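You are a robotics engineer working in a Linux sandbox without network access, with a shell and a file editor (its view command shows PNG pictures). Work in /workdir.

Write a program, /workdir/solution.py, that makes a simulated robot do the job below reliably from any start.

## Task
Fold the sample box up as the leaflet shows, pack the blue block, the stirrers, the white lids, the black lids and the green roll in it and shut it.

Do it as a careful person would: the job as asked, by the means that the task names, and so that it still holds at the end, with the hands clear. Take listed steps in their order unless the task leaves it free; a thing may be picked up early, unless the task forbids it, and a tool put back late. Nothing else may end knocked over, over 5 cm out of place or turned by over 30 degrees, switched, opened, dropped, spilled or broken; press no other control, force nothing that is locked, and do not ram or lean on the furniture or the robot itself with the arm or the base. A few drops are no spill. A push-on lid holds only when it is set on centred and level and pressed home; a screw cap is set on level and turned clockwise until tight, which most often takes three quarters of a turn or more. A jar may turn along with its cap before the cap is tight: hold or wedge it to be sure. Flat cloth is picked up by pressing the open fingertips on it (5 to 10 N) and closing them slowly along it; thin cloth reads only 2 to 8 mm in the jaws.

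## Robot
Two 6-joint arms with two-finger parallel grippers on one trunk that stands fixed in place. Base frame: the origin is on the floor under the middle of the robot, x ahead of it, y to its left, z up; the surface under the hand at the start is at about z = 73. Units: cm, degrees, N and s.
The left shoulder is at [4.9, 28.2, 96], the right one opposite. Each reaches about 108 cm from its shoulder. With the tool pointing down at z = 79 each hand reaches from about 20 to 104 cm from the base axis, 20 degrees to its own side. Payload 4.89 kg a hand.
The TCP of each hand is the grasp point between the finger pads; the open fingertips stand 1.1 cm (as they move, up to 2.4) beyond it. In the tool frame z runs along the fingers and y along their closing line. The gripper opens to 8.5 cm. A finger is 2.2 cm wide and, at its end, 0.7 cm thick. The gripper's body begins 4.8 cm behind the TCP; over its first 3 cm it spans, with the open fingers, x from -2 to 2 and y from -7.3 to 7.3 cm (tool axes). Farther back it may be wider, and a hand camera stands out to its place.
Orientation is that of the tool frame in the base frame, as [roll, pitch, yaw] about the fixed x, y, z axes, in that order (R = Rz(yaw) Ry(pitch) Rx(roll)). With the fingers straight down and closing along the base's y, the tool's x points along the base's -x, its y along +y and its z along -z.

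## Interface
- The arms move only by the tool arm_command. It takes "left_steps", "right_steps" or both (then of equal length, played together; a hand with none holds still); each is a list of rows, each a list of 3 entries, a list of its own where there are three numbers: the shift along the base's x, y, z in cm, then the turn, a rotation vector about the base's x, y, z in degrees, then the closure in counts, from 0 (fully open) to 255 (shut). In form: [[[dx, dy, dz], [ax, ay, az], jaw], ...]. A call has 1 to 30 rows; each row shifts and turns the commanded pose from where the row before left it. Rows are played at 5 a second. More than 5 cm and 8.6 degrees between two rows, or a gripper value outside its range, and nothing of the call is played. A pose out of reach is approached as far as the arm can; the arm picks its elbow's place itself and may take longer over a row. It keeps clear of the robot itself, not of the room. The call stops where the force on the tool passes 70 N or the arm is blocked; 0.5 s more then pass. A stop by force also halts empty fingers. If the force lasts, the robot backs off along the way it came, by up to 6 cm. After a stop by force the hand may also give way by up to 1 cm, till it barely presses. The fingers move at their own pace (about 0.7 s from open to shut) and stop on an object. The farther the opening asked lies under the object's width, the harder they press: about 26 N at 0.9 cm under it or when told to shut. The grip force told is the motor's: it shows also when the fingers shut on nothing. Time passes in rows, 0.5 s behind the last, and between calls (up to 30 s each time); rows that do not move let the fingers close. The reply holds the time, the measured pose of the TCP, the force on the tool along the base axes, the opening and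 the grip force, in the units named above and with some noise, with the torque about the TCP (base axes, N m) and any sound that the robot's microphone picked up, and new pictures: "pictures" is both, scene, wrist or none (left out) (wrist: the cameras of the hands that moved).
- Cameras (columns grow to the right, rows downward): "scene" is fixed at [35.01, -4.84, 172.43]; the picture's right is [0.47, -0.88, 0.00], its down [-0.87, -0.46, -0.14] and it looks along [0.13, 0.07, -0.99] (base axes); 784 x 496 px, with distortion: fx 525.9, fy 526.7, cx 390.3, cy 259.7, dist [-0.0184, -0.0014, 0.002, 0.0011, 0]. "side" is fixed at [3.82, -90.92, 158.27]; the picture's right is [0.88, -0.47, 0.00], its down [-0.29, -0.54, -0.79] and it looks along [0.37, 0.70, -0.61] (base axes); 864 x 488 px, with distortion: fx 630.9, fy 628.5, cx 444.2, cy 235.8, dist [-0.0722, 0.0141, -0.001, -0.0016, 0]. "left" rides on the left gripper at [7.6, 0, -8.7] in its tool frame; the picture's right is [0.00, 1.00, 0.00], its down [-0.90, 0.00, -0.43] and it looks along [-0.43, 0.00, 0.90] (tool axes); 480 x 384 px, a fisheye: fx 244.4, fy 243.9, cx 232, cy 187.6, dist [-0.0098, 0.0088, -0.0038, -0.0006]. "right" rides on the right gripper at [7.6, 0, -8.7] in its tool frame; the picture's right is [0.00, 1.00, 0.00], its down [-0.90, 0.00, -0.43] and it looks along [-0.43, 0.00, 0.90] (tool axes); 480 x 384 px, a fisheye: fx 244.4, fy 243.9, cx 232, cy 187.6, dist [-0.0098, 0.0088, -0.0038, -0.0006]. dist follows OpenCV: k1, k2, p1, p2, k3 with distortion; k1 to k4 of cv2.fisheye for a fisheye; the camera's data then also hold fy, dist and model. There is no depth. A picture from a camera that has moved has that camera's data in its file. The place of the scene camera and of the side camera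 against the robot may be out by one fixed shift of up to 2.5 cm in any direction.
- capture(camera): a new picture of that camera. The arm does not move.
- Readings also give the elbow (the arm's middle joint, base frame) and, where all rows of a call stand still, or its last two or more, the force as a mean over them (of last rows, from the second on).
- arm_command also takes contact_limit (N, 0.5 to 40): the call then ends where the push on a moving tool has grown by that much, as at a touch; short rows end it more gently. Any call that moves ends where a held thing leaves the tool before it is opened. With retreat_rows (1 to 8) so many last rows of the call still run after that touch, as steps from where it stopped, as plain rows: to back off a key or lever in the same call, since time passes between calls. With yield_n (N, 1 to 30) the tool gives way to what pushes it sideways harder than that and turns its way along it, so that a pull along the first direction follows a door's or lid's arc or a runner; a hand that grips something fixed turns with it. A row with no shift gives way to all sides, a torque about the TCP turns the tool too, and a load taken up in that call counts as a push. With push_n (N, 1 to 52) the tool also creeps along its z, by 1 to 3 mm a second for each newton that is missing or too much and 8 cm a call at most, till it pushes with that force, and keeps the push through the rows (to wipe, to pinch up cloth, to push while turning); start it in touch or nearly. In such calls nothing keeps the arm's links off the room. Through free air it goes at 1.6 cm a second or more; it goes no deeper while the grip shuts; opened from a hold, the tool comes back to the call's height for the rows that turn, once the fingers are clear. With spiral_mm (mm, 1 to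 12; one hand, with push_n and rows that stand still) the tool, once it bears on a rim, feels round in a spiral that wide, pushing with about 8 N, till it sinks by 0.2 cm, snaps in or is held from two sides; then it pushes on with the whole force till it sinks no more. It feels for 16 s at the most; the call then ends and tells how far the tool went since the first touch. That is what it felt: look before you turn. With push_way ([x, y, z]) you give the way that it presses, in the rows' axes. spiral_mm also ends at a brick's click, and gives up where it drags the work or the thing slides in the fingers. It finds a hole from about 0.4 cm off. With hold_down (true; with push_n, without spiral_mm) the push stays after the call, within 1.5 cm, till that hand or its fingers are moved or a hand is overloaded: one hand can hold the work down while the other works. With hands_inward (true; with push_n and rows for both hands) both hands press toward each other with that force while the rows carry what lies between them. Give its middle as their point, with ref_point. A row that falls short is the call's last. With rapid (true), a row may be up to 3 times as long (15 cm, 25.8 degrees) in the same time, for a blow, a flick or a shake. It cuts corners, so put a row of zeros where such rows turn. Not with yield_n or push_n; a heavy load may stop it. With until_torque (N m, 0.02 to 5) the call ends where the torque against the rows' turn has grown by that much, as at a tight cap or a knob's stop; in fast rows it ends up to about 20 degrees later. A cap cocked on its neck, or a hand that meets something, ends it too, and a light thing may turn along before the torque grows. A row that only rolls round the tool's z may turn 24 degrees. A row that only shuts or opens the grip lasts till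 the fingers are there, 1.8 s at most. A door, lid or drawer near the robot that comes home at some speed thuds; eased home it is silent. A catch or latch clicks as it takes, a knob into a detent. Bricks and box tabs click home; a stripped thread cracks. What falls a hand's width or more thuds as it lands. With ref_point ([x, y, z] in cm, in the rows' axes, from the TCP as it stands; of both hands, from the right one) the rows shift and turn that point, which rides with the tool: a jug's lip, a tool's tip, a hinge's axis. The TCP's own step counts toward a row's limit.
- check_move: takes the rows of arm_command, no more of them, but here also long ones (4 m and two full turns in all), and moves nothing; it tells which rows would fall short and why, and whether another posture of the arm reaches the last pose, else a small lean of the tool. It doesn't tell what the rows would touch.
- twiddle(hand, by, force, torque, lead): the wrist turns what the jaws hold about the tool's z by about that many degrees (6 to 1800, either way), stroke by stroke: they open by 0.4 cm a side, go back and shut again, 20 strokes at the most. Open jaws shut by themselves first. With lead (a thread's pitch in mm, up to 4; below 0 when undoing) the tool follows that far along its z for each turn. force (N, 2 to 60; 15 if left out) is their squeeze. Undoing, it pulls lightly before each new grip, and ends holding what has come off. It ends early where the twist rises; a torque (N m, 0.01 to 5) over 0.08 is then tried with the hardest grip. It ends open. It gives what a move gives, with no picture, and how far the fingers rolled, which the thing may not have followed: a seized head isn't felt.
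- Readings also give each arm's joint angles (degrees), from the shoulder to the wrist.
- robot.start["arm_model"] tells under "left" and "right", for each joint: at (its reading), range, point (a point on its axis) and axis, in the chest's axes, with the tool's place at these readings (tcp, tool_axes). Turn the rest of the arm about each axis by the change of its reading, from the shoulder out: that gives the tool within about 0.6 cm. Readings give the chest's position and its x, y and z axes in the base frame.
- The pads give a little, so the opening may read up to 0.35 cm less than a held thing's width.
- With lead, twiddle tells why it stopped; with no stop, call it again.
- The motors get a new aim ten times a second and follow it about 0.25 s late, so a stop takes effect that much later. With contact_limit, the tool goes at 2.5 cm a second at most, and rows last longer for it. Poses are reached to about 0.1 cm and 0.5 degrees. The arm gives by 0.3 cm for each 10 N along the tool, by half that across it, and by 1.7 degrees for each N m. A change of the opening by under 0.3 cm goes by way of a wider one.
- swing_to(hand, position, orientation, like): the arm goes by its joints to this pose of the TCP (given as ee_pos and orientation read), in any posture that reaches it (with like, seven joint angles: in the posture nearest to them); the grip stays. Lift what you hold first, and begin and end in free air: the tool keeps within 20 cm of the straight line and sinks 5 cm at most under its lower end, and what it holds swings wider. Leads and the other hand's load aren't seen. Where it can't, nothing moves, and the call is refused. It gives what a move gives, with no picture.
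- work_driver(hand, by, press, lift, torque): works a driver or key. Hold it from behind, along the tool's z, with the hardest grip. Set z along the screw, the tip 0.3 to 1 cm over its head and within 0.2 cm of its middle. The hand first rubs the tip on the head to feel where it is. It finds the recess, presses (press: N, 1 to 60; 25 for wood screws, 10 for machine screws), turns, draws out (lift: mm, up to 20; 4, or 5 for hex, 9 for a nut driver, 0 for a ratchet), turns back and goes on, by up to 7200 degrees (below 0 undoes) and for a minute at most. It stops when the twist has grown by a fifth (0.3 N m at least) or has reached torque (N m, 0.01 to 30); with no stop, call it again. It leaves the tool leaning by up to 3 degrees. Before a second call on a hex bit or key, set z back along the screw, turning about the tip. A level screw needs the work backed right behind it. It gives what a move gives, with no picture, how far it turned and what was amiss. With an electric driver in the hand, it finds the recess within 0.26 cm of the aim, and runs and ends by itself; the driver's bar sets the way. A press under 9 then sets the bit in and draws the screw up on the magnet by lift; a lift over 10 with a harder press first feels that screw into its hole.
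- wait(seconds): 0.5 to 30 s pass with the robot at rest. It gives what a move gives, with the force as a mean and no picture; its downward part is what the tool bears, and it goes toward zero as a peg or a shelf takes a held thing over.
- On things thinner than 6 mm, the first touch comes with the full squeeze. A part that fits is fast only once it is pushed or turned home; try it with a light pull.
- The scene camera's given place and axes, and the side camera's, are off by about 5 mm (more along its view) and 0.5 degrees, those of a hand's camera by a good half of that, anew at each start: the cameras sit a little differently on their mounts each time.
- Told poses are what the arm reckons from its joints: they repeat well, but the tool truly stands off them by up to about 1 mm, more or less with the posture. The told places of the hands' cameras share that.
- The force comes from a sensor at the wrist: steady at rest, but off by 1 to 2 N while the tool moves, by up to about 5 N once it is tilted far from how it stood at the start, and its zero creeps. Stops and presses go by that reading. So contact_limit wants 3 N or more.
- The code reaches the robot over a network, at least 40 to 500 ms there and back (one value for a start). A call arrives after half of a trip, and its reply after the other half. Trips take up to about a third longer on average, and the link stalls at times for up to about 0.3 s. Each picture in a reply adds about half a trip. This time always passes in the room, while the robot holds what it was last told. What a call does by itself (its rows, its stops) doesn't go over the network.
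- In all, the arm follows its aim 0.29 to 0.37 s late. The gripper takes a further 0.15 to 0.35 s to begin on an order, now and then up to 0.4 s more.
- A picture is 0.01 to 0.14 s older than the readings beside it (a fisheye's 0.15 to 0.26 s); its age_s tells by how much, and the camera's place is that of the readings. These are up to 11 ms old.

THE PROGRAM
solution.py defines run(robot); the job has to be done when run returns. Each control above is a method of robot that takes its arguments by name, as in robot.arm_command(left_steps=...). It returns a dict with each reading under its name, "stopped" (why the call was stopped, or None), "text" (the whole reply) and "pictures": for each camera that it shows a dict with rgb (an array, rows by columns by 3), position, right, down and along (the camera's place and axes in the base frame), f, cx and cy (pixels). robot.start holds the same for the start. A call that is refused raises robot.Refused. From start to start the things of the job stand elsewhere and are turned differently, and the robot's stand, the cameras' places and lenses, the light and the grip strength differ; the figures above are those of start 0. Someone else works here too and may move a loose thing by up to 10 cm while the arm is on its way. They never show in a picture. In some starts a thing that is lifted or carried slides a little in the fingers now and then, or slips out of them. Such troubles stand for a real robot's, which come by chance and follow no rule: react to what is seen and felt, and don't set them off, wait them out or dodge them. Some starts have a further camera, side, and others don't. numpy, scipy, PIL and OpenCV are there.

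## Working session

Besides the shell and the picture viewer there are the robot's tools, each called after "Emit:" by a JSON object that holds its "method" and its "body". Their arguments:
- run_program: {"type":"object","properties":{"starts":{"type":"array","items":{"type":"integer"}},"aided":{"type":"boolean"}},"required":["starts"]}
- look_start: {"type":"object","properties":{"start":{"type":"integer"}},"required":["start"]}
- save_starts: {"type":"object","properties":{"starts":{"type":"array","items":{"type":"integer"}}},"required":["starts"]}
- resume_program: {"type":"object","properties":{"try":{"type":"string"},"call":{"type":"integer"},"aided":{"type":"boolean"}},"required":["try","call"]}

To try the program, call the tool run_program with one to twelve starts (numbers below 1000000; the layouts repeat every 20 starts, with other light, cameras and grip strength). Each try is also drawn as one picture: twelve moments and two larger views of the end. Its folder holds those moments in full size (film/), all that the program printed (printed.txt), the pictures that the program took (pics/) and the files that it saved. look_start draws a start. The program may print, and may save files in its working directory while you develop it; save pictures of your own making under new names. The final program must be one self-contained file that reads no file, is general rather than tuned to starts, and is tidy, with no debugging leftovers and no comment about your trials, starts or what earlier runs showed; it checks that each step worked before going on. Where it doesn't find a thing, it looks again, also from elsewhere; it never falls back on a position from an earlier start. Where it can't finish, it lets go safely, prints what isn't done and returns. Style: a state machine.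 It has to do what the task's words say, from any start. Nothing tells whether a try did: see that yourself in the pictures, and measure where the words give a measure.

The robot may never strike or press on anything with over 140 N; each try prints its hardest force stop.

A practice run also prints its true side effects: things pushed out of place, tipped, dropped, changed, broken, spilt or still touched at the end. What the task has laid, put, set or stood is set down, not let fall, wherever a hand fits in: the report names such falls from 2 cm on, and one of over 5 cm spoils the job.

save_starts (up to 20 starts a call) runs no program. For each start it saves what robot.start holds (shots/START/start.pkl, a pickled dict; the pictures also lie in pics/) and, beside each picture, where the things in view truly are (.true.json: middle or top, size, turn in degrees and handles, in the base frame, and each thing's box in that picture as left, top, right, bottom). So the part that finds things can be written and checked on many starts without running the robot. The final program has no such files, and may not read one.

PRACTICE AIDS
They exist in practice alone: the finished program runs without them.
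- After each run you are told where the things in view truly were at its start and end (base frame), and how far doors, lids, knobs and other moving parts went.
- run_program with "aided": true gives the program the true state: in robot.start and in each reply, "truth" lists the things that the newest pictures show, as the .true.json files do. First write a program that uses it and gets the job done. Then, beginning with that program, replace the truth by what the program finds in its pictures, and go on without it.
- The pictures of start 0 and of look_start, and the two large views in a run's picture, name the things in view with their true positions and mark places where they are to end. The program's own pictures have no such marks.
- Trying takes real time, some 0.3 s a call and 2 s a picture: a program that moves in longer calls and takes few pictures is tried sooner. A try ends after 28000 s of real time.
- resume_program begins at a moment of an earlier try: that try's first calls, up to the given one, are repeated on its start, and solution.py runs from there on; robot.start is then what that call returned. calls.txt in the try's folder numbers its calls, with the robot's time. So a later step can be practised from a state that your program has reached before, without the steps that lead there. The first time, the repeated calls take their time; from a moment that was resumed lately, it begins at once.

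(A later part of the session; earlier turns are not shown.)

Emit:
{"method": "resume_program", "body": {"try": "020_start4", "call": 45, "aided": true}}

```text
start 4: the program ran to its end; ended at 195 s after 49 calls; force stops 0; side effects: sample box lid is still touched; picture: runs/021_start4/film.png
truly, at the start (base frame, cm): sample box middle [42.5, 1.1, 73.1], turned -89.0 degrees; blue block middle [62.1, 22.0, 73.8], turned 149.0 degrees; sample box inside top [42.7, 1.1, 73.3], turned -89.0 degrees; stirrers middle [27.8, -20.6, 73.8], turned 146.0 degrees; white lids middle [26.8, 22.0, 73.8], turned -41.0 degrees; black lids middle [47.7, -26.2, 73.8], turned 142.0 degrees; green roll middle [42.0, 21.1, 73.8], turned -106.0 degrees; sample box right lid wing middle [62.5, -9.6, 73.1], turned to 0.0 degrees (shut 90.0, open 0.0); sample box right back ear middle [52.6, -10.7, 73.1], turned to 0.0 degrees (shut 90.0, open 0.0); leaflet middle [68.6, -51.5, 86.3], turned -90.0 degrees; folded blue t-shirt middle [43.1, 45.8, 75.9], turned -89.0 degrees; leaflet middle [83.7, -2.2, 86.3], turned -90.0 degrees; folded red t-shirt middle [43.8, 46.1, 73.9], turned -91.0 degrees; sample box right side middle [42.7, -10.9, 73.1], turned to 0.0 degrees (shut 90.0, open 0.0); brass thumb nut middle [42.7, -45.7, 79.9], turned -90.0 degrees; sample box lid middle [62.0, 1.4, 73.1], turned to 0.0 degrees (shut 90.0, open 0.0)
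truly, at the end (base frame, cm): sample box middle [39.8, 1.7, 73.2], turned -91.0 degrees; blue block middle [62.1, 22.0, 73.8], turned 149.0 degrees; sample box inside top [40.0, 1.7, 73.3], turned -91.0 degrees; stirrers middle [27.8, -20.6, 73.8], turned 146.0 degrees; white lids middle [26.8, 22.0, 73.8], turned -41.0 degrees; black lids middle [47.7, -26.2, 73.8], turned 142.0 degrees; green roll middle [42.0, 21.1, 73.8], turned -106.0 degrees; sample box lid middle [59.4, 1.3, 73.1], turned to 0.2 degrees (shut 90.0, open 0.0); sample box left lid wing middle [59.8, 10.5, 74.9], turned to 90.9 degrees (shut 90.0, open 0.0); sample box back wall middle [49.9, 1.5, 73.1], turned to -0.2 degrees (shut 90.0, open 0.0); sample box lid flap middle [67.1, 1.2, 75.0], turned to 72.8 degrees (shut 90.0, open 0.0); sample box left back ear middle [47.5, 8.6, 75.5], turned to 84.7 degrees (shut 90.0, open 0.0); leaflet middle [83.7, -2.2, 86.3], turned -90.0 degrees; sample box right lid wing middle [59.5, -7.8, 74.9], turned to 93.5 degrees (shut 90.0, open 0.0); sample box right back ear middle [47.3, -5.5, 75.5], turned to 83.1 degrees (shut 90.0, open 0.0); sample box left side middle [40.0, 11.4, 75.5], turned to 89.6 degrees (shut 90.0, open 0.0)
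truly, parts that move: sample box right lid wing turns from 90 (shut) to 0 (open) degrees: 0 at the start, 0 to 172 on the way, 93.5 at the end; sample box right back ear turns from 90 (shut) to 0 (open) degrees: 0 at the start, -31.8 to 154.8 on the way, 83.1 at the end; sample box right side turns from 90 (shut) to 0 (open) degrees: 0 at the start, 0 to 90 on the way, 89.6 at the end; sample box lid turns from 90 (shut) to 0 (open) degrees: 0 at the start, 0 to 0.2 on the way, 0.2 at the end; sample box back wall turns from 90 (shut) to 0 (open) degrees: 0.1 at the start, -0.2 to 1 on the way, -0.2 at the end; sample box inner wall turns from 90 (shut) to 0 (open) degrees: -0 at the start, -0 to 108.8 on the way, 85.9 at the end; sample box left side turns from 90 (shut) to 0 (open) degrees: 81.4 at the start, 81.4 to 90 on the way, 89.6 at the end; sample box wall top turns from 90 (shut) to 0 (open) degrees: 0 at the start, 0 to 96.8 on the way, 93.3 at the end
```

```bash
cd /workdir; ./L
```

```text
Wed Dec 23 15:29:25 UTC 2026
/workdir/runs/021_start4
[1]  t=105.0 | l 28N | R -6.96,-1.91,5.04 F-2,-2,15 w0.00 heard: click, click
t: 105.0
left_ee_pos: [46.47, 1.0, 74.52]
left_orientation: [-179.9, 14.2, 0.9]
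left_ft_force: [-3.0, 2.1, 28.4]
left_mean force: [-2.87, 2.21, 28.18]
left_still pressing with: 30
left_wrist_torque: [-0.05, -0.22, 0.04]
left_grip_width: 8.55
left_grip_force: 0.6
left_joint angles: [28.9, 36.7, 0.0, 103.0, 127.3, 83.1, -151.0]
left_elbow: [27.91, 29.1, 130.1]
right_ee_pos: [35.93, -0.61, 80.46]
right_orientation: [-179.9, 0.3, -179.7]
right_ft_force: [-1.7, -2.3, 15.2]
right_mean force: [-1.8, -2.2, 14.83]
right_wrist_torque: [-0.1, -0.1, 0.02]
right_grip_width: 0.0
right_grip_force: 23.4
right_joint angles: [39.0, 21.1, 0.0, 121.2, 142.5, 90.2, 38.7]
right_elbow: [17.5, -31.81, 135.6]
right joints allow a turn about the tool's z of: [130.0, -210.0]
chest position: [-0.05, -0.01, 96.01]
chest axes: [[1.0, 0.0, 0.0007], [0.0, 1.0, 0.0], [-0.0007, 0.0, 1.0]]
heard: click, click
[2]  SEE right box[42.9, 1.3, 73.1] yaw0.0 tilt0 RS=89 LS=89 RFE=90 LFE=90 RBE=-32 FW=90 WT=82 IW=97
sample box [42.9, 1.3, 73.1] None
sample box inside None None
sample box wall top [35.6, 1.3, 77.9] 81.8
sample box inner wall [36.0, 1.3, 75.6] 97.3
sample box front wall [35.3, 1.3, 75.5] 89.9
sample box back wall [53.0, 1.3, 73.1] 0.2
sample box right front ear [35.6, -5.4, 75.6] 90.1
sample box left front ear [35.7, 8.1, 75.6] 90.1
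sample box right side [42.9, -8.4, 75.5] 88.8
sample box left side [43.0, 11.0, 75.5] 88.8
sample box right back ear [52.5, -9.8, 75.5] -31.7
[3]  t=106.1 | l 29N | R -7.05,-1.93,7.94 F-1,0,-1 w0.00 
[4]  SEE right box[42.9, 1.3, 73.1] yaw0.0 tilt0 RS=89 LS=89 RFE=90 LFE=90 RBE=-32 FW=89 WT=82 IW=97
[5]  t=110.8 | L -0.23,2.14,0.78 F-0,1,7 w8.53 | R 9.10,-15.86,7.93 F-1,0,-0 w5.04 
[6] press t=112.4 | L -0.16,2.11,0.53 F-1,2,24 w8.55 
[7] sweep t=117.8 | l 26N | R 4.49,-8.73,2.38 F1,-1,-0 w2.16 
[8]  SEE right box[42.9, 1.3, 73.1] yaw0.0 tilt0 RS=89 LS=89 RFE=90 LFE=90 RBE=155 FW=90 WT=91 IW=88
[9] off t=120.9 | l 26N | R 8.12,-8.52,7.88 F-1,0,-1 w4.97 
[10]  SEE right box[42.9, 1.3, 73.1] yaw0.0 tilt0 RS=89 LS=89 RFE=90 LFE=90 RBE=84 FW=90 WT=91 IW=88
[11]  t=125.6 | L 8.90,16.02,7.90 F0,0,0 w5.04 | R 0.09,-1.89,0.64 F-1,0,-1 w8.53 
[12] press t=127.1 | R 0.22,-1.87,0.37 F0,-2,24 w8.61 
[13] sweep t=132.5 | L 4.19,8.89,2.45 F0,0,-0 w2.24 | r 25N 
[14]  SEE left box[42.9, 1.3, 73.1] yaw0.0 tilt0 RS=89 LS=89 RFE=90 RBE=83 LBE=157 FW=89 WT=91 IW=88
[15] off t=135.6 | L 7.87,8.73,7.93 F0,0,-0 w5.04 | r 25N 
[16]  SEE left box[42.9, 1.3, 73.1] yaw0.0 tilt0 RS=89 LS=89 RFE=90 RBE=83 LBE=85 FW=89 WT=91 IW=88
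[17]  SEE scene box[42.9, 1.3, 73.1] yaw0.0 tilt0 RS=89 LS=89 RFE=90 RBE=83 LBE=85 FW=89 WT=91 IW=88
[18]  t=137.8 | R -2.48,-1.77,0.46 F18,-2,42 w8.55 
[19]  SEE right box[40.4, 1.5, 73.1] yaw0.0 tilt0 RS=90 RFE=90 LFE=90 RBE=83 LBE=85 FW=89 WT=93 IW=86
[20]  t=142.6 | L 20.74,14.99,8.01 F-0,1,0 w0.00 | R 20.10,-2.31,0.38 F-4,-2,24 w8.55 
[21] press t=144.1 | R 20.11,-2.30,0.37 F-4,-2,26 w8.55 
[22] edge t=146.7 | L 20.72,13.97,-0.03 F-1,10,3 w0.00 | r 26N 
[23]  t=147.9 | L 20.74,13.96,-0.03 F-2,13,3 w0.00 | r 26N 
[24] lift t=150.2 | L 20.79,12.10,3.33 F-3,12,10 w0.00 | r 26N 
[25]  SEE left box[39.9, 1.4, 73.2] yaw-1.0 tilt0 RS=90 LS=90 RBE=83 LBE=85 LW=59
[26] over t=155.5 | L 20.76,7.53,0.70 F1,-1,5 w0.00 | r 26N 
[27]  SEE left box[39.9, 1.4, 73.2] yaw-1.0 tilt0 RS=90 LS=90 RBE=83 LBE=85 LW=169
[28] back t=157.6 | L 20.72,12.67,7.96 F0,0,-0 w0.00 | r 26N 
[29]  SEE left box[39.9, 1.4, 73.2] yaw-1.0 tilt0 RS=90 LS=90 RBE=83 LBE=85 LW=91
[30]  t=160.7 | L 19.96,2.54,0.74 F0,0,1 w8.53 | R 20.69,-14.93,7.86 F-1,0,-1 w0.00 
[31] press t=162.3 | L 20.00,2.54,0.38 F-4,3,25 w8.55 
[32] edge t=164.9 | l 25N | R 20.72,-14.35,-0.01 F-2,-19,6 w0.00 
[33] lift t=167.2 | l 25N | R 20.73,-12.05,3.24 F-0,-5,3 w0.00 
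[34]  SEE right box[40.0, 1.5, 73.2] yaw0.0 tilt0 RS=90 LS=90 RBE=83 LBE=85 RW=67 LW=91
[35] over t=172.6 | l 25N | R 20.67,-7.70,0.63 F-1,-4,7 w0.00 
[36]  SEE right box[40.0, 1.5, 73.2] yaw0.0 tilt0 RS=90 LS=90 RBE=83 LBE=85 RW=172 LW=91
[37] back t=174.7 | l 25N | R 20.63,-12.60,7.91 F-0,1,0 w0.00 
[38]  SEE right box[40.0, 1.5, 73.2] yaw0.0 tilt0 RS=90 LS=90 RBE=83 LBE=85 RW=94 LW=91
[39]  t=179.3 | L 17.95,3.82,0.51 F0,-0,1 w8.53 | R 32.40,-4.42,7.86 F-0,1,0 w0.00 
[40] press t=180.9 | L 17.94,3.84,0.38 F-4,2,26 w8.55 
[41] edge t=183.5 | l 26N | R 31.19,-4.38,-0.00 F3,0,2 w0.00 
[42]  t=184.7 | l 26N | R 31.07,-4.47,0.01 F12,-1,1 w0.00 
[43] lift t=187.1 | l 26N | R 29.51,-4.54,3.19 F12,-2,9 w0.00 
[44]  SEE right box[39.8, 1.7, 73.2] yaw-1.0 tilt0 LS=90 RBE=83 LBE=85 FLAP=54 RW=94 LW=91
[45] over t=192.3 | l 26N | R 25.54,-4.37,1.92 F10,-4,30 w0.00 
[46]  SEE right box[39.8, 1.7, 73.2] yaw-1.0 tilt0 LS=90 RBE=83 LBE=85 FLAP=134 RW=94 LW=91
[47] back t=194.4 | l 26N | R 29.96,-4.41,7.90 F-0,0,-0 w0.00 
[48]  SEE right box[39.8, 1.7, 73.2] yaw-1.0 tilt0 LS=90 RBE=83 LBE=85 FLAP=73 RW=94 LW=91
[49]  SEE scene box[39.8, 1.7, 73.2] yaw-1.0 tilt0 LS=90 RBE=83 LBE=85 FLAP=73 RW=94 LW=91
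```

```bash
cd /workdir && ls && ls dev runs && cat B L && cat dev/p1_geom.py dev/p2_arms.py
```

```text
B
L
__pycache__
dev
pics
runs
shots
solution.py
start0
dev:
base.py
base2.py
dbg.py
e1.py
e2.py
e3.py
e4.py
e5.py
e6.py
p1_geom.py
p2_arms.py
p3_fold.py
util.py

runs:
002_start4
003_start4
004_start4
005_start4
006_start4
007_start4
008_start4
009_start4
010_start4
011_start4
012_start4
013_start4
014_start4
015_start4
016_start4
017_start4
018_start4
019_start4
020_start4
021_start4
#!/bin/bash
cd /workdir; cat dev/p[0-9]_*.py dev/dbg.py dev/$1.py > solution.py; python3 -m py_compile solution.py; date
#!/bin/bash
d=$(ls -d /workdir/runs/* | tail -${1:-1} | head -1); date; echo $d; cat $d/printed.txt | tail -20; cat $d/log.txt
import re

import cv2
import numpy as np
from scipy.spatial.transform import Rotation

HANDS = ("left", "right")
DOWN = np.diag([-1.0, 1.0, -1.0])
OPEN = 8.5
PAD_HALF = 1.1
PAD_THICK = 0.75
GIVE = 0.034

CARD = 0.3
MID = CARD / 2
WALL = 4.72
SIDE_V = 9.64
END_U = 7.64
EAR_U = 7.32


def sin(deg):
    return np.sin(np.radians(deg))


def cos(deg):
    return np.cos(np.radians(deg))


def turn(vector):
    return Rotation.from_rotvec(np.radians(vector)).as_matrix()


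def rot_x(deg):
    return turn([deg, 0, 0])


def rot_y(deg):
    return turn([0, deg, 0])


def rot_z(deg):
    return turn([0, 0, deg])


def tip_reach(width):
    """How far the fingertips stand beyond the TCP at this opening."""
    return np.sqrt(5.75 ** 2 - (width / 2 - 0.57) ** 2) - 3.3


def jaw_counts(width):
    return int(np.clip(round(255 * (1 - width / OPEN)), 0, 255))


def facing(camera_heading, lean=0.0, lean_heading=None):
    """Fingers down, the camera toward a heading, the wrist leant toward a heading."""
    heading = camera_heading if lean_heading is None else lean_heading
    return turn(lean * np.array([-sin(heading), cos(heading), 0])) @ rot_z(camera_heading + 180) @ DOWN


class Way:
    """A waypoint: the place of a point of the fingertips, the tool's axes and the opening."""

    def __init__(self, point, axes, width, step=4.0, offset=(0, 0, 0), rest=0):
        self.axes = axes
        self.tcp = np.asarray(point, float) - np.asarray(offset, float) - axes[:, 2] * tip_reach(width)
        self.width, self.step, self.rest = width, step, rest


class Frame:
    """A level frame on the table."""

    def __init__(self, x, y, z, yaw):
        self.origin, self.yaw, self.axes = np.array([x, y, z], float), yaw, rot_z(yaw)

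    def to_base(self, points):
        return self.origin + np.asarray(points, float) @ self.axes.T

    def to_local(self, points):
        return (np.asarray(points, float) - self.origin) @ self.axes


class Failed(Exception):
    pass


class Arms:
    """Turns waypoints into rows and keeps track of what the arms were last told."""

    def __init__(self, robot):
        self.robot = robot
        self.reading = robot.start
        self.aim = {hand: self.pose(hand) for hand in HANDS}
        self.width = {hand: min(OPEN, self.opening(hand)) for hand in HANDS}
        self.heard = ""

    def pose(self, hand):
        axes = Rotation.from_euler("xyz", self.reading[hand + "_orientation"], degrees=True).as_matrix()
        return np.array(self.reading[hand + "_ee_pos"], float), axes

    def opening(self, hand):
        return self.reading[hand + "_grip_width"]

    def force(self, hand):
        return np.array(self.reading[hand + "_ft_force"], float)

    def tip(self, hand):
        tcp, axes = self.pose(hand)
        return tcp + axes[:, 2] * tip_reach(min(OPEN, self.opening(hand)))

    def send(self, rows, **options):
        self.reading = self.robot.arm_command(**{hand + "_steps": r for hand, r in rows.items()}, **options)
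        self.heard += self.reading["text"]
        if self.reading["stopped"]:
            self.aim = {hand: self.pose(hand) for hand in HANDS}
        return self.reading["stopped"]

    def sample(self, frame, tracks):
        """One pose and opening for each row and hand; the hands' waypoints are reached together."""
        poses = {hand: [] for hand in tracks}
        now = {hand: self.aim[hand] for hand in tracks}
        for k in range(max(map(len, tracks.values()))):
            legs, count, rest = {}, 1, 0
            for hand, track in tracks.items():
                way = track[min(k, len(track) - 1)]
                tcp, axes = frame.to_base(way.tcp), frame.axes @ way.axes
                shift = tcp - now[hand][0]
                spin = Rotation.from_matrix(axes @ now[hand][1].T).as_rotvec(degrees=True)
                count = max(count, np.linalg.norm(shift) / way.step, np.linalg.norm(spin) / 8.0)
                rest = max(rest, way.rest if k < len(track) else 0)
                legs[hand] = (*now[hand], shift, spin, way.width)
                now[hand] = (tcp, axes)
            count = int(np.ceil(count - 1e-6))
            for hand, (tcp, axes, shift, spin, width) in legs.items():
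                for part in np.minimum(np.arange(1, count + rest + 1) / count, 1.0):
                    poses[hand].append((tcp + part * shift, turn(part * spin) @ axes, width))
        return poses

    def rows_along(self, poses):
        """Rows from the present aim through the poses, with the number of the pose each row heads for."""
        rows, index = {hand: [] for hand in poses}, []
        now = dict(self.aim)
        for k in range(len(next(iter(poses.values())))):
            legs = {}
            for hand, track in poses.items():
                tcp, axes, width = track[k]
                spin = Rotation.from_matrix(axes @ now[hand][1].T).as_rotvec(degrees=True)
                legs[hand] = (tcp - now[hand][0], spin, width)
                now[hand] = (tcp, axes)
            count = int(max(max(np.linalg.norm(s) / 4.9, np.linalg.norm(w) / 8.5) for s, w, _ in legs.values())) + 1
            for hand, (shift, spin, width) in legs.items():
                rows[hand] += [[(shift / count).tolist(), (spin / count).tolist(), jaw_counts(width)]] * count
            index += [k] * count
        return rows, index

    def move(self, frame, tracks, carrying=False, **options):
        """Plays the waypoints; returns why the move was stopped, or None."""
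        poses = self.sample(frame, tracks)
        while next(iter(poses.values())):
            rows, index = self.rows_along(poses)
            count = max(n for n in range(1, min(30, len(index)) + 1) if n == len(index) or index[n] != index[n - 1])
            stopped = self.send({hand: r[:count] for hand, r in rows.items()}, **options)
            done = index[count - 1]
            if stopped:
                row = re.search(r"row (\d+)", stopped)
                done = index[min(int(row.group(1)), count) - 1] if row else done
            for hand, track in poses.items():
                self.width[hand] = track[done][2]
                if not stopped:
                    short = f"{hand} hand out of reach" in self.reading["text"]
                    self.aim[hand] = self.pose(hand) if short else track[done][:2]
            if stopped and (carrying or "left the tool" not in stopped):
                return stopped
            poses = {hand: track[min(done + 1, len(track) - bool(stopped)):] for hand, track in poses.items()}
        return None

    def settle(self, hand):
        """Takes the measured pose of a hand in free air as its aim, if the two have drifted apart."""
        if np.linalg.norm(self.pose(hand)[0] - self.aim[hand][0]) > 0.2:
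            self.aim[hand] = self.pose(hand)

    def press(self, hand, newtons):
        """Presses straight down with one hand and leaves the push on."""
        rows = [[[0, 0, 0], [0, 0, 0], jaw_counts(self.width[hand])]] * 4
        self.send({hand: rows}, push_n=newtons, hold_down=True, push_way=[0, 0, -1])

    def unpress(self, hand):
        """After a kept push the aim lies below the tool by what the arm gives."""
        tcp, axes = self.pose(hand)
        self.aim[hand] = (tcp - [0, 0, GIVE * max(0.0, self.force(hand)[2])], self.aim[hand][1])

    def wait(self, seconds):
        self.reading = self.robot.wait(seconds=seconds)
```

```bash
cd /workdir && cat dev/p3_fold.py dev/dbg.py dev/e4.py dev/base.py dev/util.py
```

```text
class Folder:
    def __init__(self, robot, box):
        self.robot, self.arms, self.box = robot, Arms(robot), box
        self.holder = None

    def hand(self, side):
        """The hand on that side of the box: +1 is the box's left, seen from its front."""
        return "left" if side * cos(self.box.yaw) > 0 else "right"

    def go(self, side, *ways, **options):
        if self.holder == side:
            self.let_go()
        return self.arms.move(self.box, {self.hand(side): list(ways)}, **options)

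    def tip(self, side):
        return self.box.to_local(self.arms.tip(self.hand(side)))

    def axes(self, side):
        return self.box.axes.T @ self.arms.aim[self.hand(side)][1]

    def felt(self, side):
        return self.arms.force(self.hand(side)) @ self.box.axes

    def let_go(self):
        self.arms.unpress(self.hand(self.holder))
        self.holder = None

    def rise(self, side, height=8.0):
        """The waypoint straight above the hand."""
        if self.holder == side:
            self.let_go()
        u, v, z = self.tip(side)
        return Way([u, v, max(z, height)], self.axes(side), self.arms.width[self.hand(side)], step=2.5)

    def hold_floor(self, side, u=0.0, v=2.5, other=None, newtons=26, axes=None):
        axes = facing(90 * side, 10) if axes is None else axes
        tracks = {self.hand(side): [self.rise(side), Way([u, v * side, 8], axes, OPEN),
                                    Way([u, v * side, CARD + 0.4], axes, OPEN, step=2.5)]}
        if other is not None:
            tracks[self.hand(-side)] = [self.rise(-side), other]
        self.arms.move(self.box, tracks)
        for hand in tracks:
            self.arms.settle(hand)
        TAG('press')
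        self.arms.press(self.hand(side), newtons)
        self.holder = side

    def bite(self, side, corner, out, length, newtons):
        """Brings the fingertips down beside an edge and pushes on it; returns the reach at which they push so hard."""
        reach = length - newtons / 30
        TAG('edge')
        self.go(side, corner(length + 0.7, 1.0, 3.0), corner(length + 0.7, -0.05, 0.6), corner(reach, -0.05, 0.5, 1))
        for _ in range(3):
            missing = newtons - self.felt(side) @ out
            if missing < 4:
                return reach - missing / 30
            reach -= missing / 30
            self.go(side, corner(reach, -0.05, 0.5, 1))
        raise Failed("the fingers found no edge to lift")

    def fold_flap(self, side, hinge, heading, length, angle, width=OPEN, dwell=2.0, camera=0):
        """Lifts a flat flap by friction on its edge, gets under it and bends it over."""
        out, axes = np.array([cos(heading), sin(heading), 0]), facing(heading + camera)

        def corner(reach, z, step=1.0, rest=0):
            return Way(np.array([*hinge, z]) + reach * out, axes, width, step, -PAD_HALF * out, rest)

        tight = self.bite(side, corner, out, length, 16)
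        arc = [corner((tight + a / 400) * cos(a), (tight + a / 400) * sin(a)) for a in range(8, 65, 8)]
        TAG('lift')
        self.go(side, *arc)
        SEE(self.hand(side))
        drop = 1.2
        under = [corner(length + 0.6, 0.9 * length + 0.4, 2.0), corner(length + 0.6, 0.5, 2.0)]
        arc = [corner(length * cos(a) + 0.1, max(0.5, length * sin(a) - drop)) for a in (25, 37, 49, 61, 75)]
        radius = length - drop
        over = [corner(radius * cos(a) + MID * sin(a), radius * sin(a) + MID - MID * cos(a)) for a in np.linspace(90, angle, 7)]
        over[-1].rest = round(5 * dwell)
        TAG('over')
        self.go(side, *under, *arc, *over)
        SEE(self.hand(side))
        TAG('back')
        self.go(side, corner(-0.7 * radius, 0.7 * radius + 0.3, 1.5), corner(0, radius + 0.3, 1.5), corner(length * 0.6, 8, 3.0))
        SEE(self.hand(side))

    def lift_wall(self, side, end, angle=72):
        """Lifts the front or back wall by friction on its side edge, with the side of one pad."""
        out, radius = np.array([0, side, 0.0]), 4.3
        width = 1.5 if end < 0 else 0.6

        def edge(reach, z, step=1.0, rest=0, a=0):
            lean = 0 if end < 0 else max(20 - a, 0) - max(a - 45, 0) * 0.6
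            axes = facing(90 * side, lean, 0)
            pad = -PAD_HALF * out + (width + PAD_THICK) / 2 * axes[:, 1] * np.sign(axes[0, 1])
            point = [end * (END_U + radius * cos(a)), side * reach, z + radius * sin(a) + 0.37 * sin(max(lean, 0))]
            return Way(point, axes, width, step, pad, rest)

        self.hold_floor(-side, u=end * 1.0, v=1.5, newtons=50, other=edge(SIDE_V + 0.9, 8, 4.0))
        tight = self.bite(side, edge, out, SIDE_V, 26)
        arc = [edge(tight, 0, 0.7, a=a) for a in np.linspace(0, angle, 9)[1:]]
        arc[-1].rest = 3
        TAG('lift')
        self.go(side, *arc)
        SEE('side')
        self.go(side, edge(SIDE_V + 1.0, 0, 1.0, a=angle), edge(SIDE_V + 4.0, 2, 3.0, a=angle))

    def roll_front(self, side):
        def back(inward, z, width, heading=90, step=1.5, rest=0):
            reach = PAD_HALF * abs(cos(heading)) + (width / 2 + PAD_THICK) * sin(heading)
            return Way([inward - END_U - reach, 2 * side, z], facing(heading * side), width, step, rest=rest)

        def around(u, z, width, step=0.8, rest=0):
            return Way([u - END_U, 2 * side, z], facing(90 * side), width, step, rest=rest)

        if self.holder != -side or not SKIP:
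            self.hold_floor(-side, u=3.5, v=1.5, axes=facing(0, 18), other=back(-10.6, 8, 0, 170, 4.0), newtons=30)
        rise = [back(-10.2 * cos(a) - 0.1, 10.2 * sin(a) - 2.2 + a / 100, 0, min(170, 230 - 1.8 * a)) for a in range(22, 78, 11)]
        over = [back(0.1 + 4.3 * sin(a), 4.9 + 4.0 * cos(a) + a / 200, OPEN, step=1.2) for a in range(0, 91, 15)]
        down = [back(4.3, 3.6, OPEN, step=0.7), back(4.35, 3.2, 6.5, step=0.6), back(4.35, 2.8, 4.0, step=0.6, rest=1),
                back(4.35, 0.6, 4.0, step=0.8, rest=1)]
        TAG('up')
        self.go(side, back(-10.4, 1.4, 0, 170, 2.5), *rise, back(-2.0, 8.8, OPEN), *over, *down)
        SEE('side')
        TAG('pinch')
        self.go(side, around(1.2, 0.7, 3.0, 0.3), around(0.8, 0.8, 2.2, 0.3), around(0.35, 1.2, 0.0, 0.2, rest=3))
        SEE('side')
        self.go(side, around(0.35, 0.7, 0.0, 0.3, rest=1))
        SEE('side')
        TAG('off')
        self.go(side, around(0.35, 0.9, 3.7, rest=3), around(0.35, 8, 3.7, 2.5))
        SEE('side')

    def fold_side(self, side):
        self.hold_floor(-side, other=Way([0, side * 16.2, 8], facing(90 * side), OPEN))
        self.fold_flap(side, (0, side * SIDE_V), 90 * side, WALL, 168, dwell=1)

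    def fold_ear(self, side, end):
        """Sweeps the ear round with the inner finger, then pinches it to its side wall."""
        axes, width, z = facing(180), 5.0, 2.5

        def inner(along, inward, z, step=1.4):
            point = [end * (EAR_U + along), side * (SIDE_V - inward), z]
            return Way(point, axes, width, step, [0, -side * (width + PAD_THICK) / 2, 0])

        arc = [inner(3.9 * cos(a), 3.9 * sin(a), z) for a in range(-60, 121, 20)]
        pinch = [end * (EAR_U - 3.0), side * (SIDE_V - 0.8), z]
        TAG('sweep')
        self.go(side, self.rise(side), inner(1.8, -4.2, 8, 4.0), inner(1.8, -4.2, z, 2.5), *arc, Way(pinch, axes, width, 1.0),
                Way(pinch, axes, 2.2, rest=5))
        SEE(self.hand(side))
        TAG('off')
        self.go(side, Way(pinch, axes, width, rest=4), *arc[:-4:-1], inner(0.7, 3.9, 8, 2.5))
        SEE(self.hand(side))


np.set_printoptions(suppress=True, precision=2)
def LOG(*a):
    with open('log.txt', 'a') as f: print(*a, file=f)
SHORT={'right side':'RS','left side':'LS','right front ear':'RFE','left front ear':'LFE','right back ear':'RBE','left back ear':'LBE','front wall':'FW','wall top':'WT','inner wall':'IW','back wall':'BW','lid':'LID','lid flap':'FLAP','right lid wing':'RW','left lid wing':'LW'}
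DBG = {'n': 0, 'frame': Frame(0, 0, 73, 0), 'tag': '', 'box': None}
def truth_line(r):
    o = []; d = {}
    for t in r.get('truth', []):
        if t['name'] == 'sample box':
            o.insert(0, f"box{t['centre']} yaw{t['yaw']+90} tilt{t['tilt']}"); DBG['box'] = t
        elif 'now' in t and t['name'][11:] in SHORT: d[SHORT[t['name'][11:]]] = t['now']
    return ' '.join(o + [f'{k}={d[k]:.0f}' for k in SHORT.values() if k in d and abs(d[k]) > 1.5])
class Spy:
    def __init__(s, robot): s.r = robot; s.start = robot.start; s.Refused = robot.Refused
    def __getattr__(s, name):
        def call(**kw):
            r = getattr(s.r, name)(**kw); DBG['n'] += 1; F = DBG['frame']
            o = f"[{DBG['n']}] {DBG['tag']}"; DBG['tag'] = ''
            if name == 'capture': o += f" SEE {kw['camera']} " + truth_line(r)
            elif name == 'check_move': o += ' check ' + r['text'][:200]
            else:
                o += f" t={r['t']}"
                for h in HANDS:
                    R = Rotation.from_euler('xyz', r[h+'_orientation'], degrees=True).as_matrix(); w = r[h+'_grip_width']
                    p = F.to_local(np.array(r[h+'_ee_pos']) + R[:, 2]*tip_reach(min(w, OPEN))); f = np.array(r[h+'_ft_force']) @ F.axes
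                    if h+'_steps' in kw or name != 'arm_command': o += f" | {h[0].upper()} {p[0]:.2f},{p[1]:.2f},{p[2]:.2f} F{f[0]:.0f},{f[1]:.0f},{f[2]:.0f} w{w:.2f}"
                    elif abs(f[2]) > 3: o += f" | {h[0]} {f[2]:.0f}N"
                o += ' ' + ' '.join(l[:120] for l in r['text'].split('\n') if not l.startswith(('t:', 'left_', 'right_', 'chest', 'left joints', 'right joints')))
                if r.get('pictures'): o += ' ' + truth_line(r)
            LOG(o)
            return r
        return call
def TAG(t): DBG['tag'] = t

def begin(robot, x, y, yaw, holder=None, cls=None):
    global SEE
    robot = Spy(robot)
    def SEE(c): return robot.capture(camera=c)
    box = Frame(x, y, 73, yaw); DBG['frame'] = box
    f = (cls or Folder)(robot, box); f.holder = holder
    return f
SKIP=False
def run(robot):
    f=begin(robot,42.9,1.3,0.0,1)
    A=facing(180)
    f.go(-1, Way([-7.1,-2,7],A,0), Way([-7.1,-2,5.6],A,0), Way([-7.1,-2,4.5],A,0,0.3,rest=2))
    LOG(f.arms.reading['text'])
    r=SEE('right')
    for t in r['truth']:
        if 'box' in t['name']: LOG(t['name'], t.get('centre'), t.get('now'))
    f.go(-1, Way([-7.1,-2,8],A,0))
    SEE('right')
    f.hold_floor(1,u=0,v=2.0,other=Way([9,-16,8],A,5))
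    f.fold_ear(-1,1)
    f.hold_floor(-1,u=0,v=2.0,other=Way([9,16,8],A,5))
    f.fold_ear(1,1)
    SEE('scene')
    # drag toward the robot
    f.arms.move(f.box,{'right':[Way([0,-2,0.0],f.axes(-1),OPEN), Way([-3.5,-2,0.0],f.axes(-1),OPEN,0.7)]}); f.holder=None
    r=SEE('right'); b=DBG['box']
    f.box.__init__(b['centre'][0],b['centre'][1],73,b['yaw']+90)
    for side in (1,-1):
        f.hold_floor(-side,u=20,v=2.5,other=Way([20.8,side*15,8],facing(90*side),0))
        f.fold_flap(side,(20.8,side*9.2),90*side,3.9,176,width=0,dwell=1)
    f.hold_floor(1,u=18,v=4.0,other=Way([32.5,-4.5,8],facing(-179),0))
    f.fold_flap(-1,(26.67,-4.5),0,3.95,178,width=0,dwell=1,camera=-179)
    SEE('scene')
import numpy as np, cv2
from scipy.spatial.transform import Rotation as Rot

def rpy(o): return Rot.from_euler('xyz', o, degrees=True).as_matrix()
def rv(v): return Rot.from_rotvec(np.radians(v)).as_matrix()
DOWN = np.diag([-1., 1., -1.])
def unit(v):
    v = np.asarray(v, float); return v/np.linalg.norm(v)

def project(cam, P):
    P = np.asarray(P, float) - np.asarray(cam['position'])
    x, y, z = P @ np.asarray(cam['right']), P @ np.asarray(cam['down']), P @ np.asarray(cam['along'])
    d = cam['dist']
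    if cam['model'] == 'fisheye':
        r = np.hypot(x, y) + 1e-9
        th = np.arctan2(r, z); t2 = th*th
        s = th*(1+t2*(d[0]+t2*(d[1]+t2*(d[2]+t2*d[3]))))/r
        u, v = x*s, y*s
    else:
        x, y = x/z, y/z
        r2 = x*x+y*y
        k = 1+r2*(d[0]+r2*(d[1]+r2*d[4]))
        u = x*k+2*d[2]*x*y+d[3]*(r2+2*x*x)
        v = y*k+d[2]*(r2+2*y*y)+2*d[3]*x*y
    return np.stack([cam['f']*u+cam['cx'], cam['fy']*v+cam['cy']], -1)

def plane_view(cam, origin, ex, ey, w, h, res):
    i, j = np.meshgrid(np.arange(w), np.arange(h))
    P = np.asarray(origin, float) + res*(i[..., None]*np.asarray(ex, float)+j[..., None]*np.asarray(ey, float))
    uv = project(cam, P).astype(np.float32)
    return cv2.remap(cam['rgb'], uv[..., 0], uv[..., 1], cv2.INTER_CUBIC)

class Bot:
    def __init__(s, robot):
        s.r = robot; s.last = robot.start
        s.jaw = {h: int(np.clip(round(255*(1-s.last[h+'_grip_width']/8.52)),0,255)) for h in ('left', 'right')}
        s.cmd = {h: s.pose(h) for h in ('left', 'right')}
    def pose(s, h): return np.array(s.last[h+'_ee_pos'], float), rpy(s.last[h+'_orientation'])
    def move(s, h, p, R, jaw=None, step=4., ang=8., **kw):
        p0, R0 = s.cmd[h]
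        if jaw is not None: s.jaw[h] = jaw
        d = np.asarray(p, float)-p0; w = np.degrees(Rot.from_matrix(R@R0.T).as_rotvec())
        n = max(1, int(np.ceil(max(np.linalg.norm(d)/step, np.linalg.norm(w)/ang))))
        rows = [[list(d/n), list(w/n), s.jaw[h]]]*n
        for k in range(0, n, 30):
            s.last = s.r.arm_command(**{h+'_steps': rows[k:k+30]}, **kw)
        s.cmd[h] = (np.asarray(p, float), R)
        return s.last
import sys, json, glob, os; sys.path.insert(0,'/workdir/dev')
import numpy as np, cv2
from PIL import Image
from base import project, plane_view
def load(path):
    c=json.load(open(path[:-4]+'.json')); c['rgb']=np.array(Image.open(path).convert('RGB'))
    for k in ('position','right','down','along','dist'): c[k]=np.array(c[k])
    return c
def montage(ims, cols, out, scale=1, labels=None):
    ims=[np.array(Image.open(i).convert('RGB')) if isinstance(i,str) else i for i in ims]
    ims=[cv2.resize(i,None,fx=scale,fy=scale,interpolation=cv2.INTER_CUBIC if scale>1 else cv2.INTER_AREA) for i in ims]
    h=max(i.shape[0] for i in ims); w=max(i.shape[1] for i in ims)
    rows=-(-len(ims)//cols); W=np.zeros((rows*h,cols*w,3),np.uint8)
    for k,i in enumerate(ims):
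        i=np.ascontiguousarray(i)
        if labels: cv2.putText(i,str(labels[k]),(4,16),0,0.55,(255,255,0),1,cv2.LINE_AA)
        W[k//cols*h:k//cols*h+i.shape[0],k%cols*w:k%cols*w+i.shape[1]]=i
    Image.fromarray(W).save(out)
```

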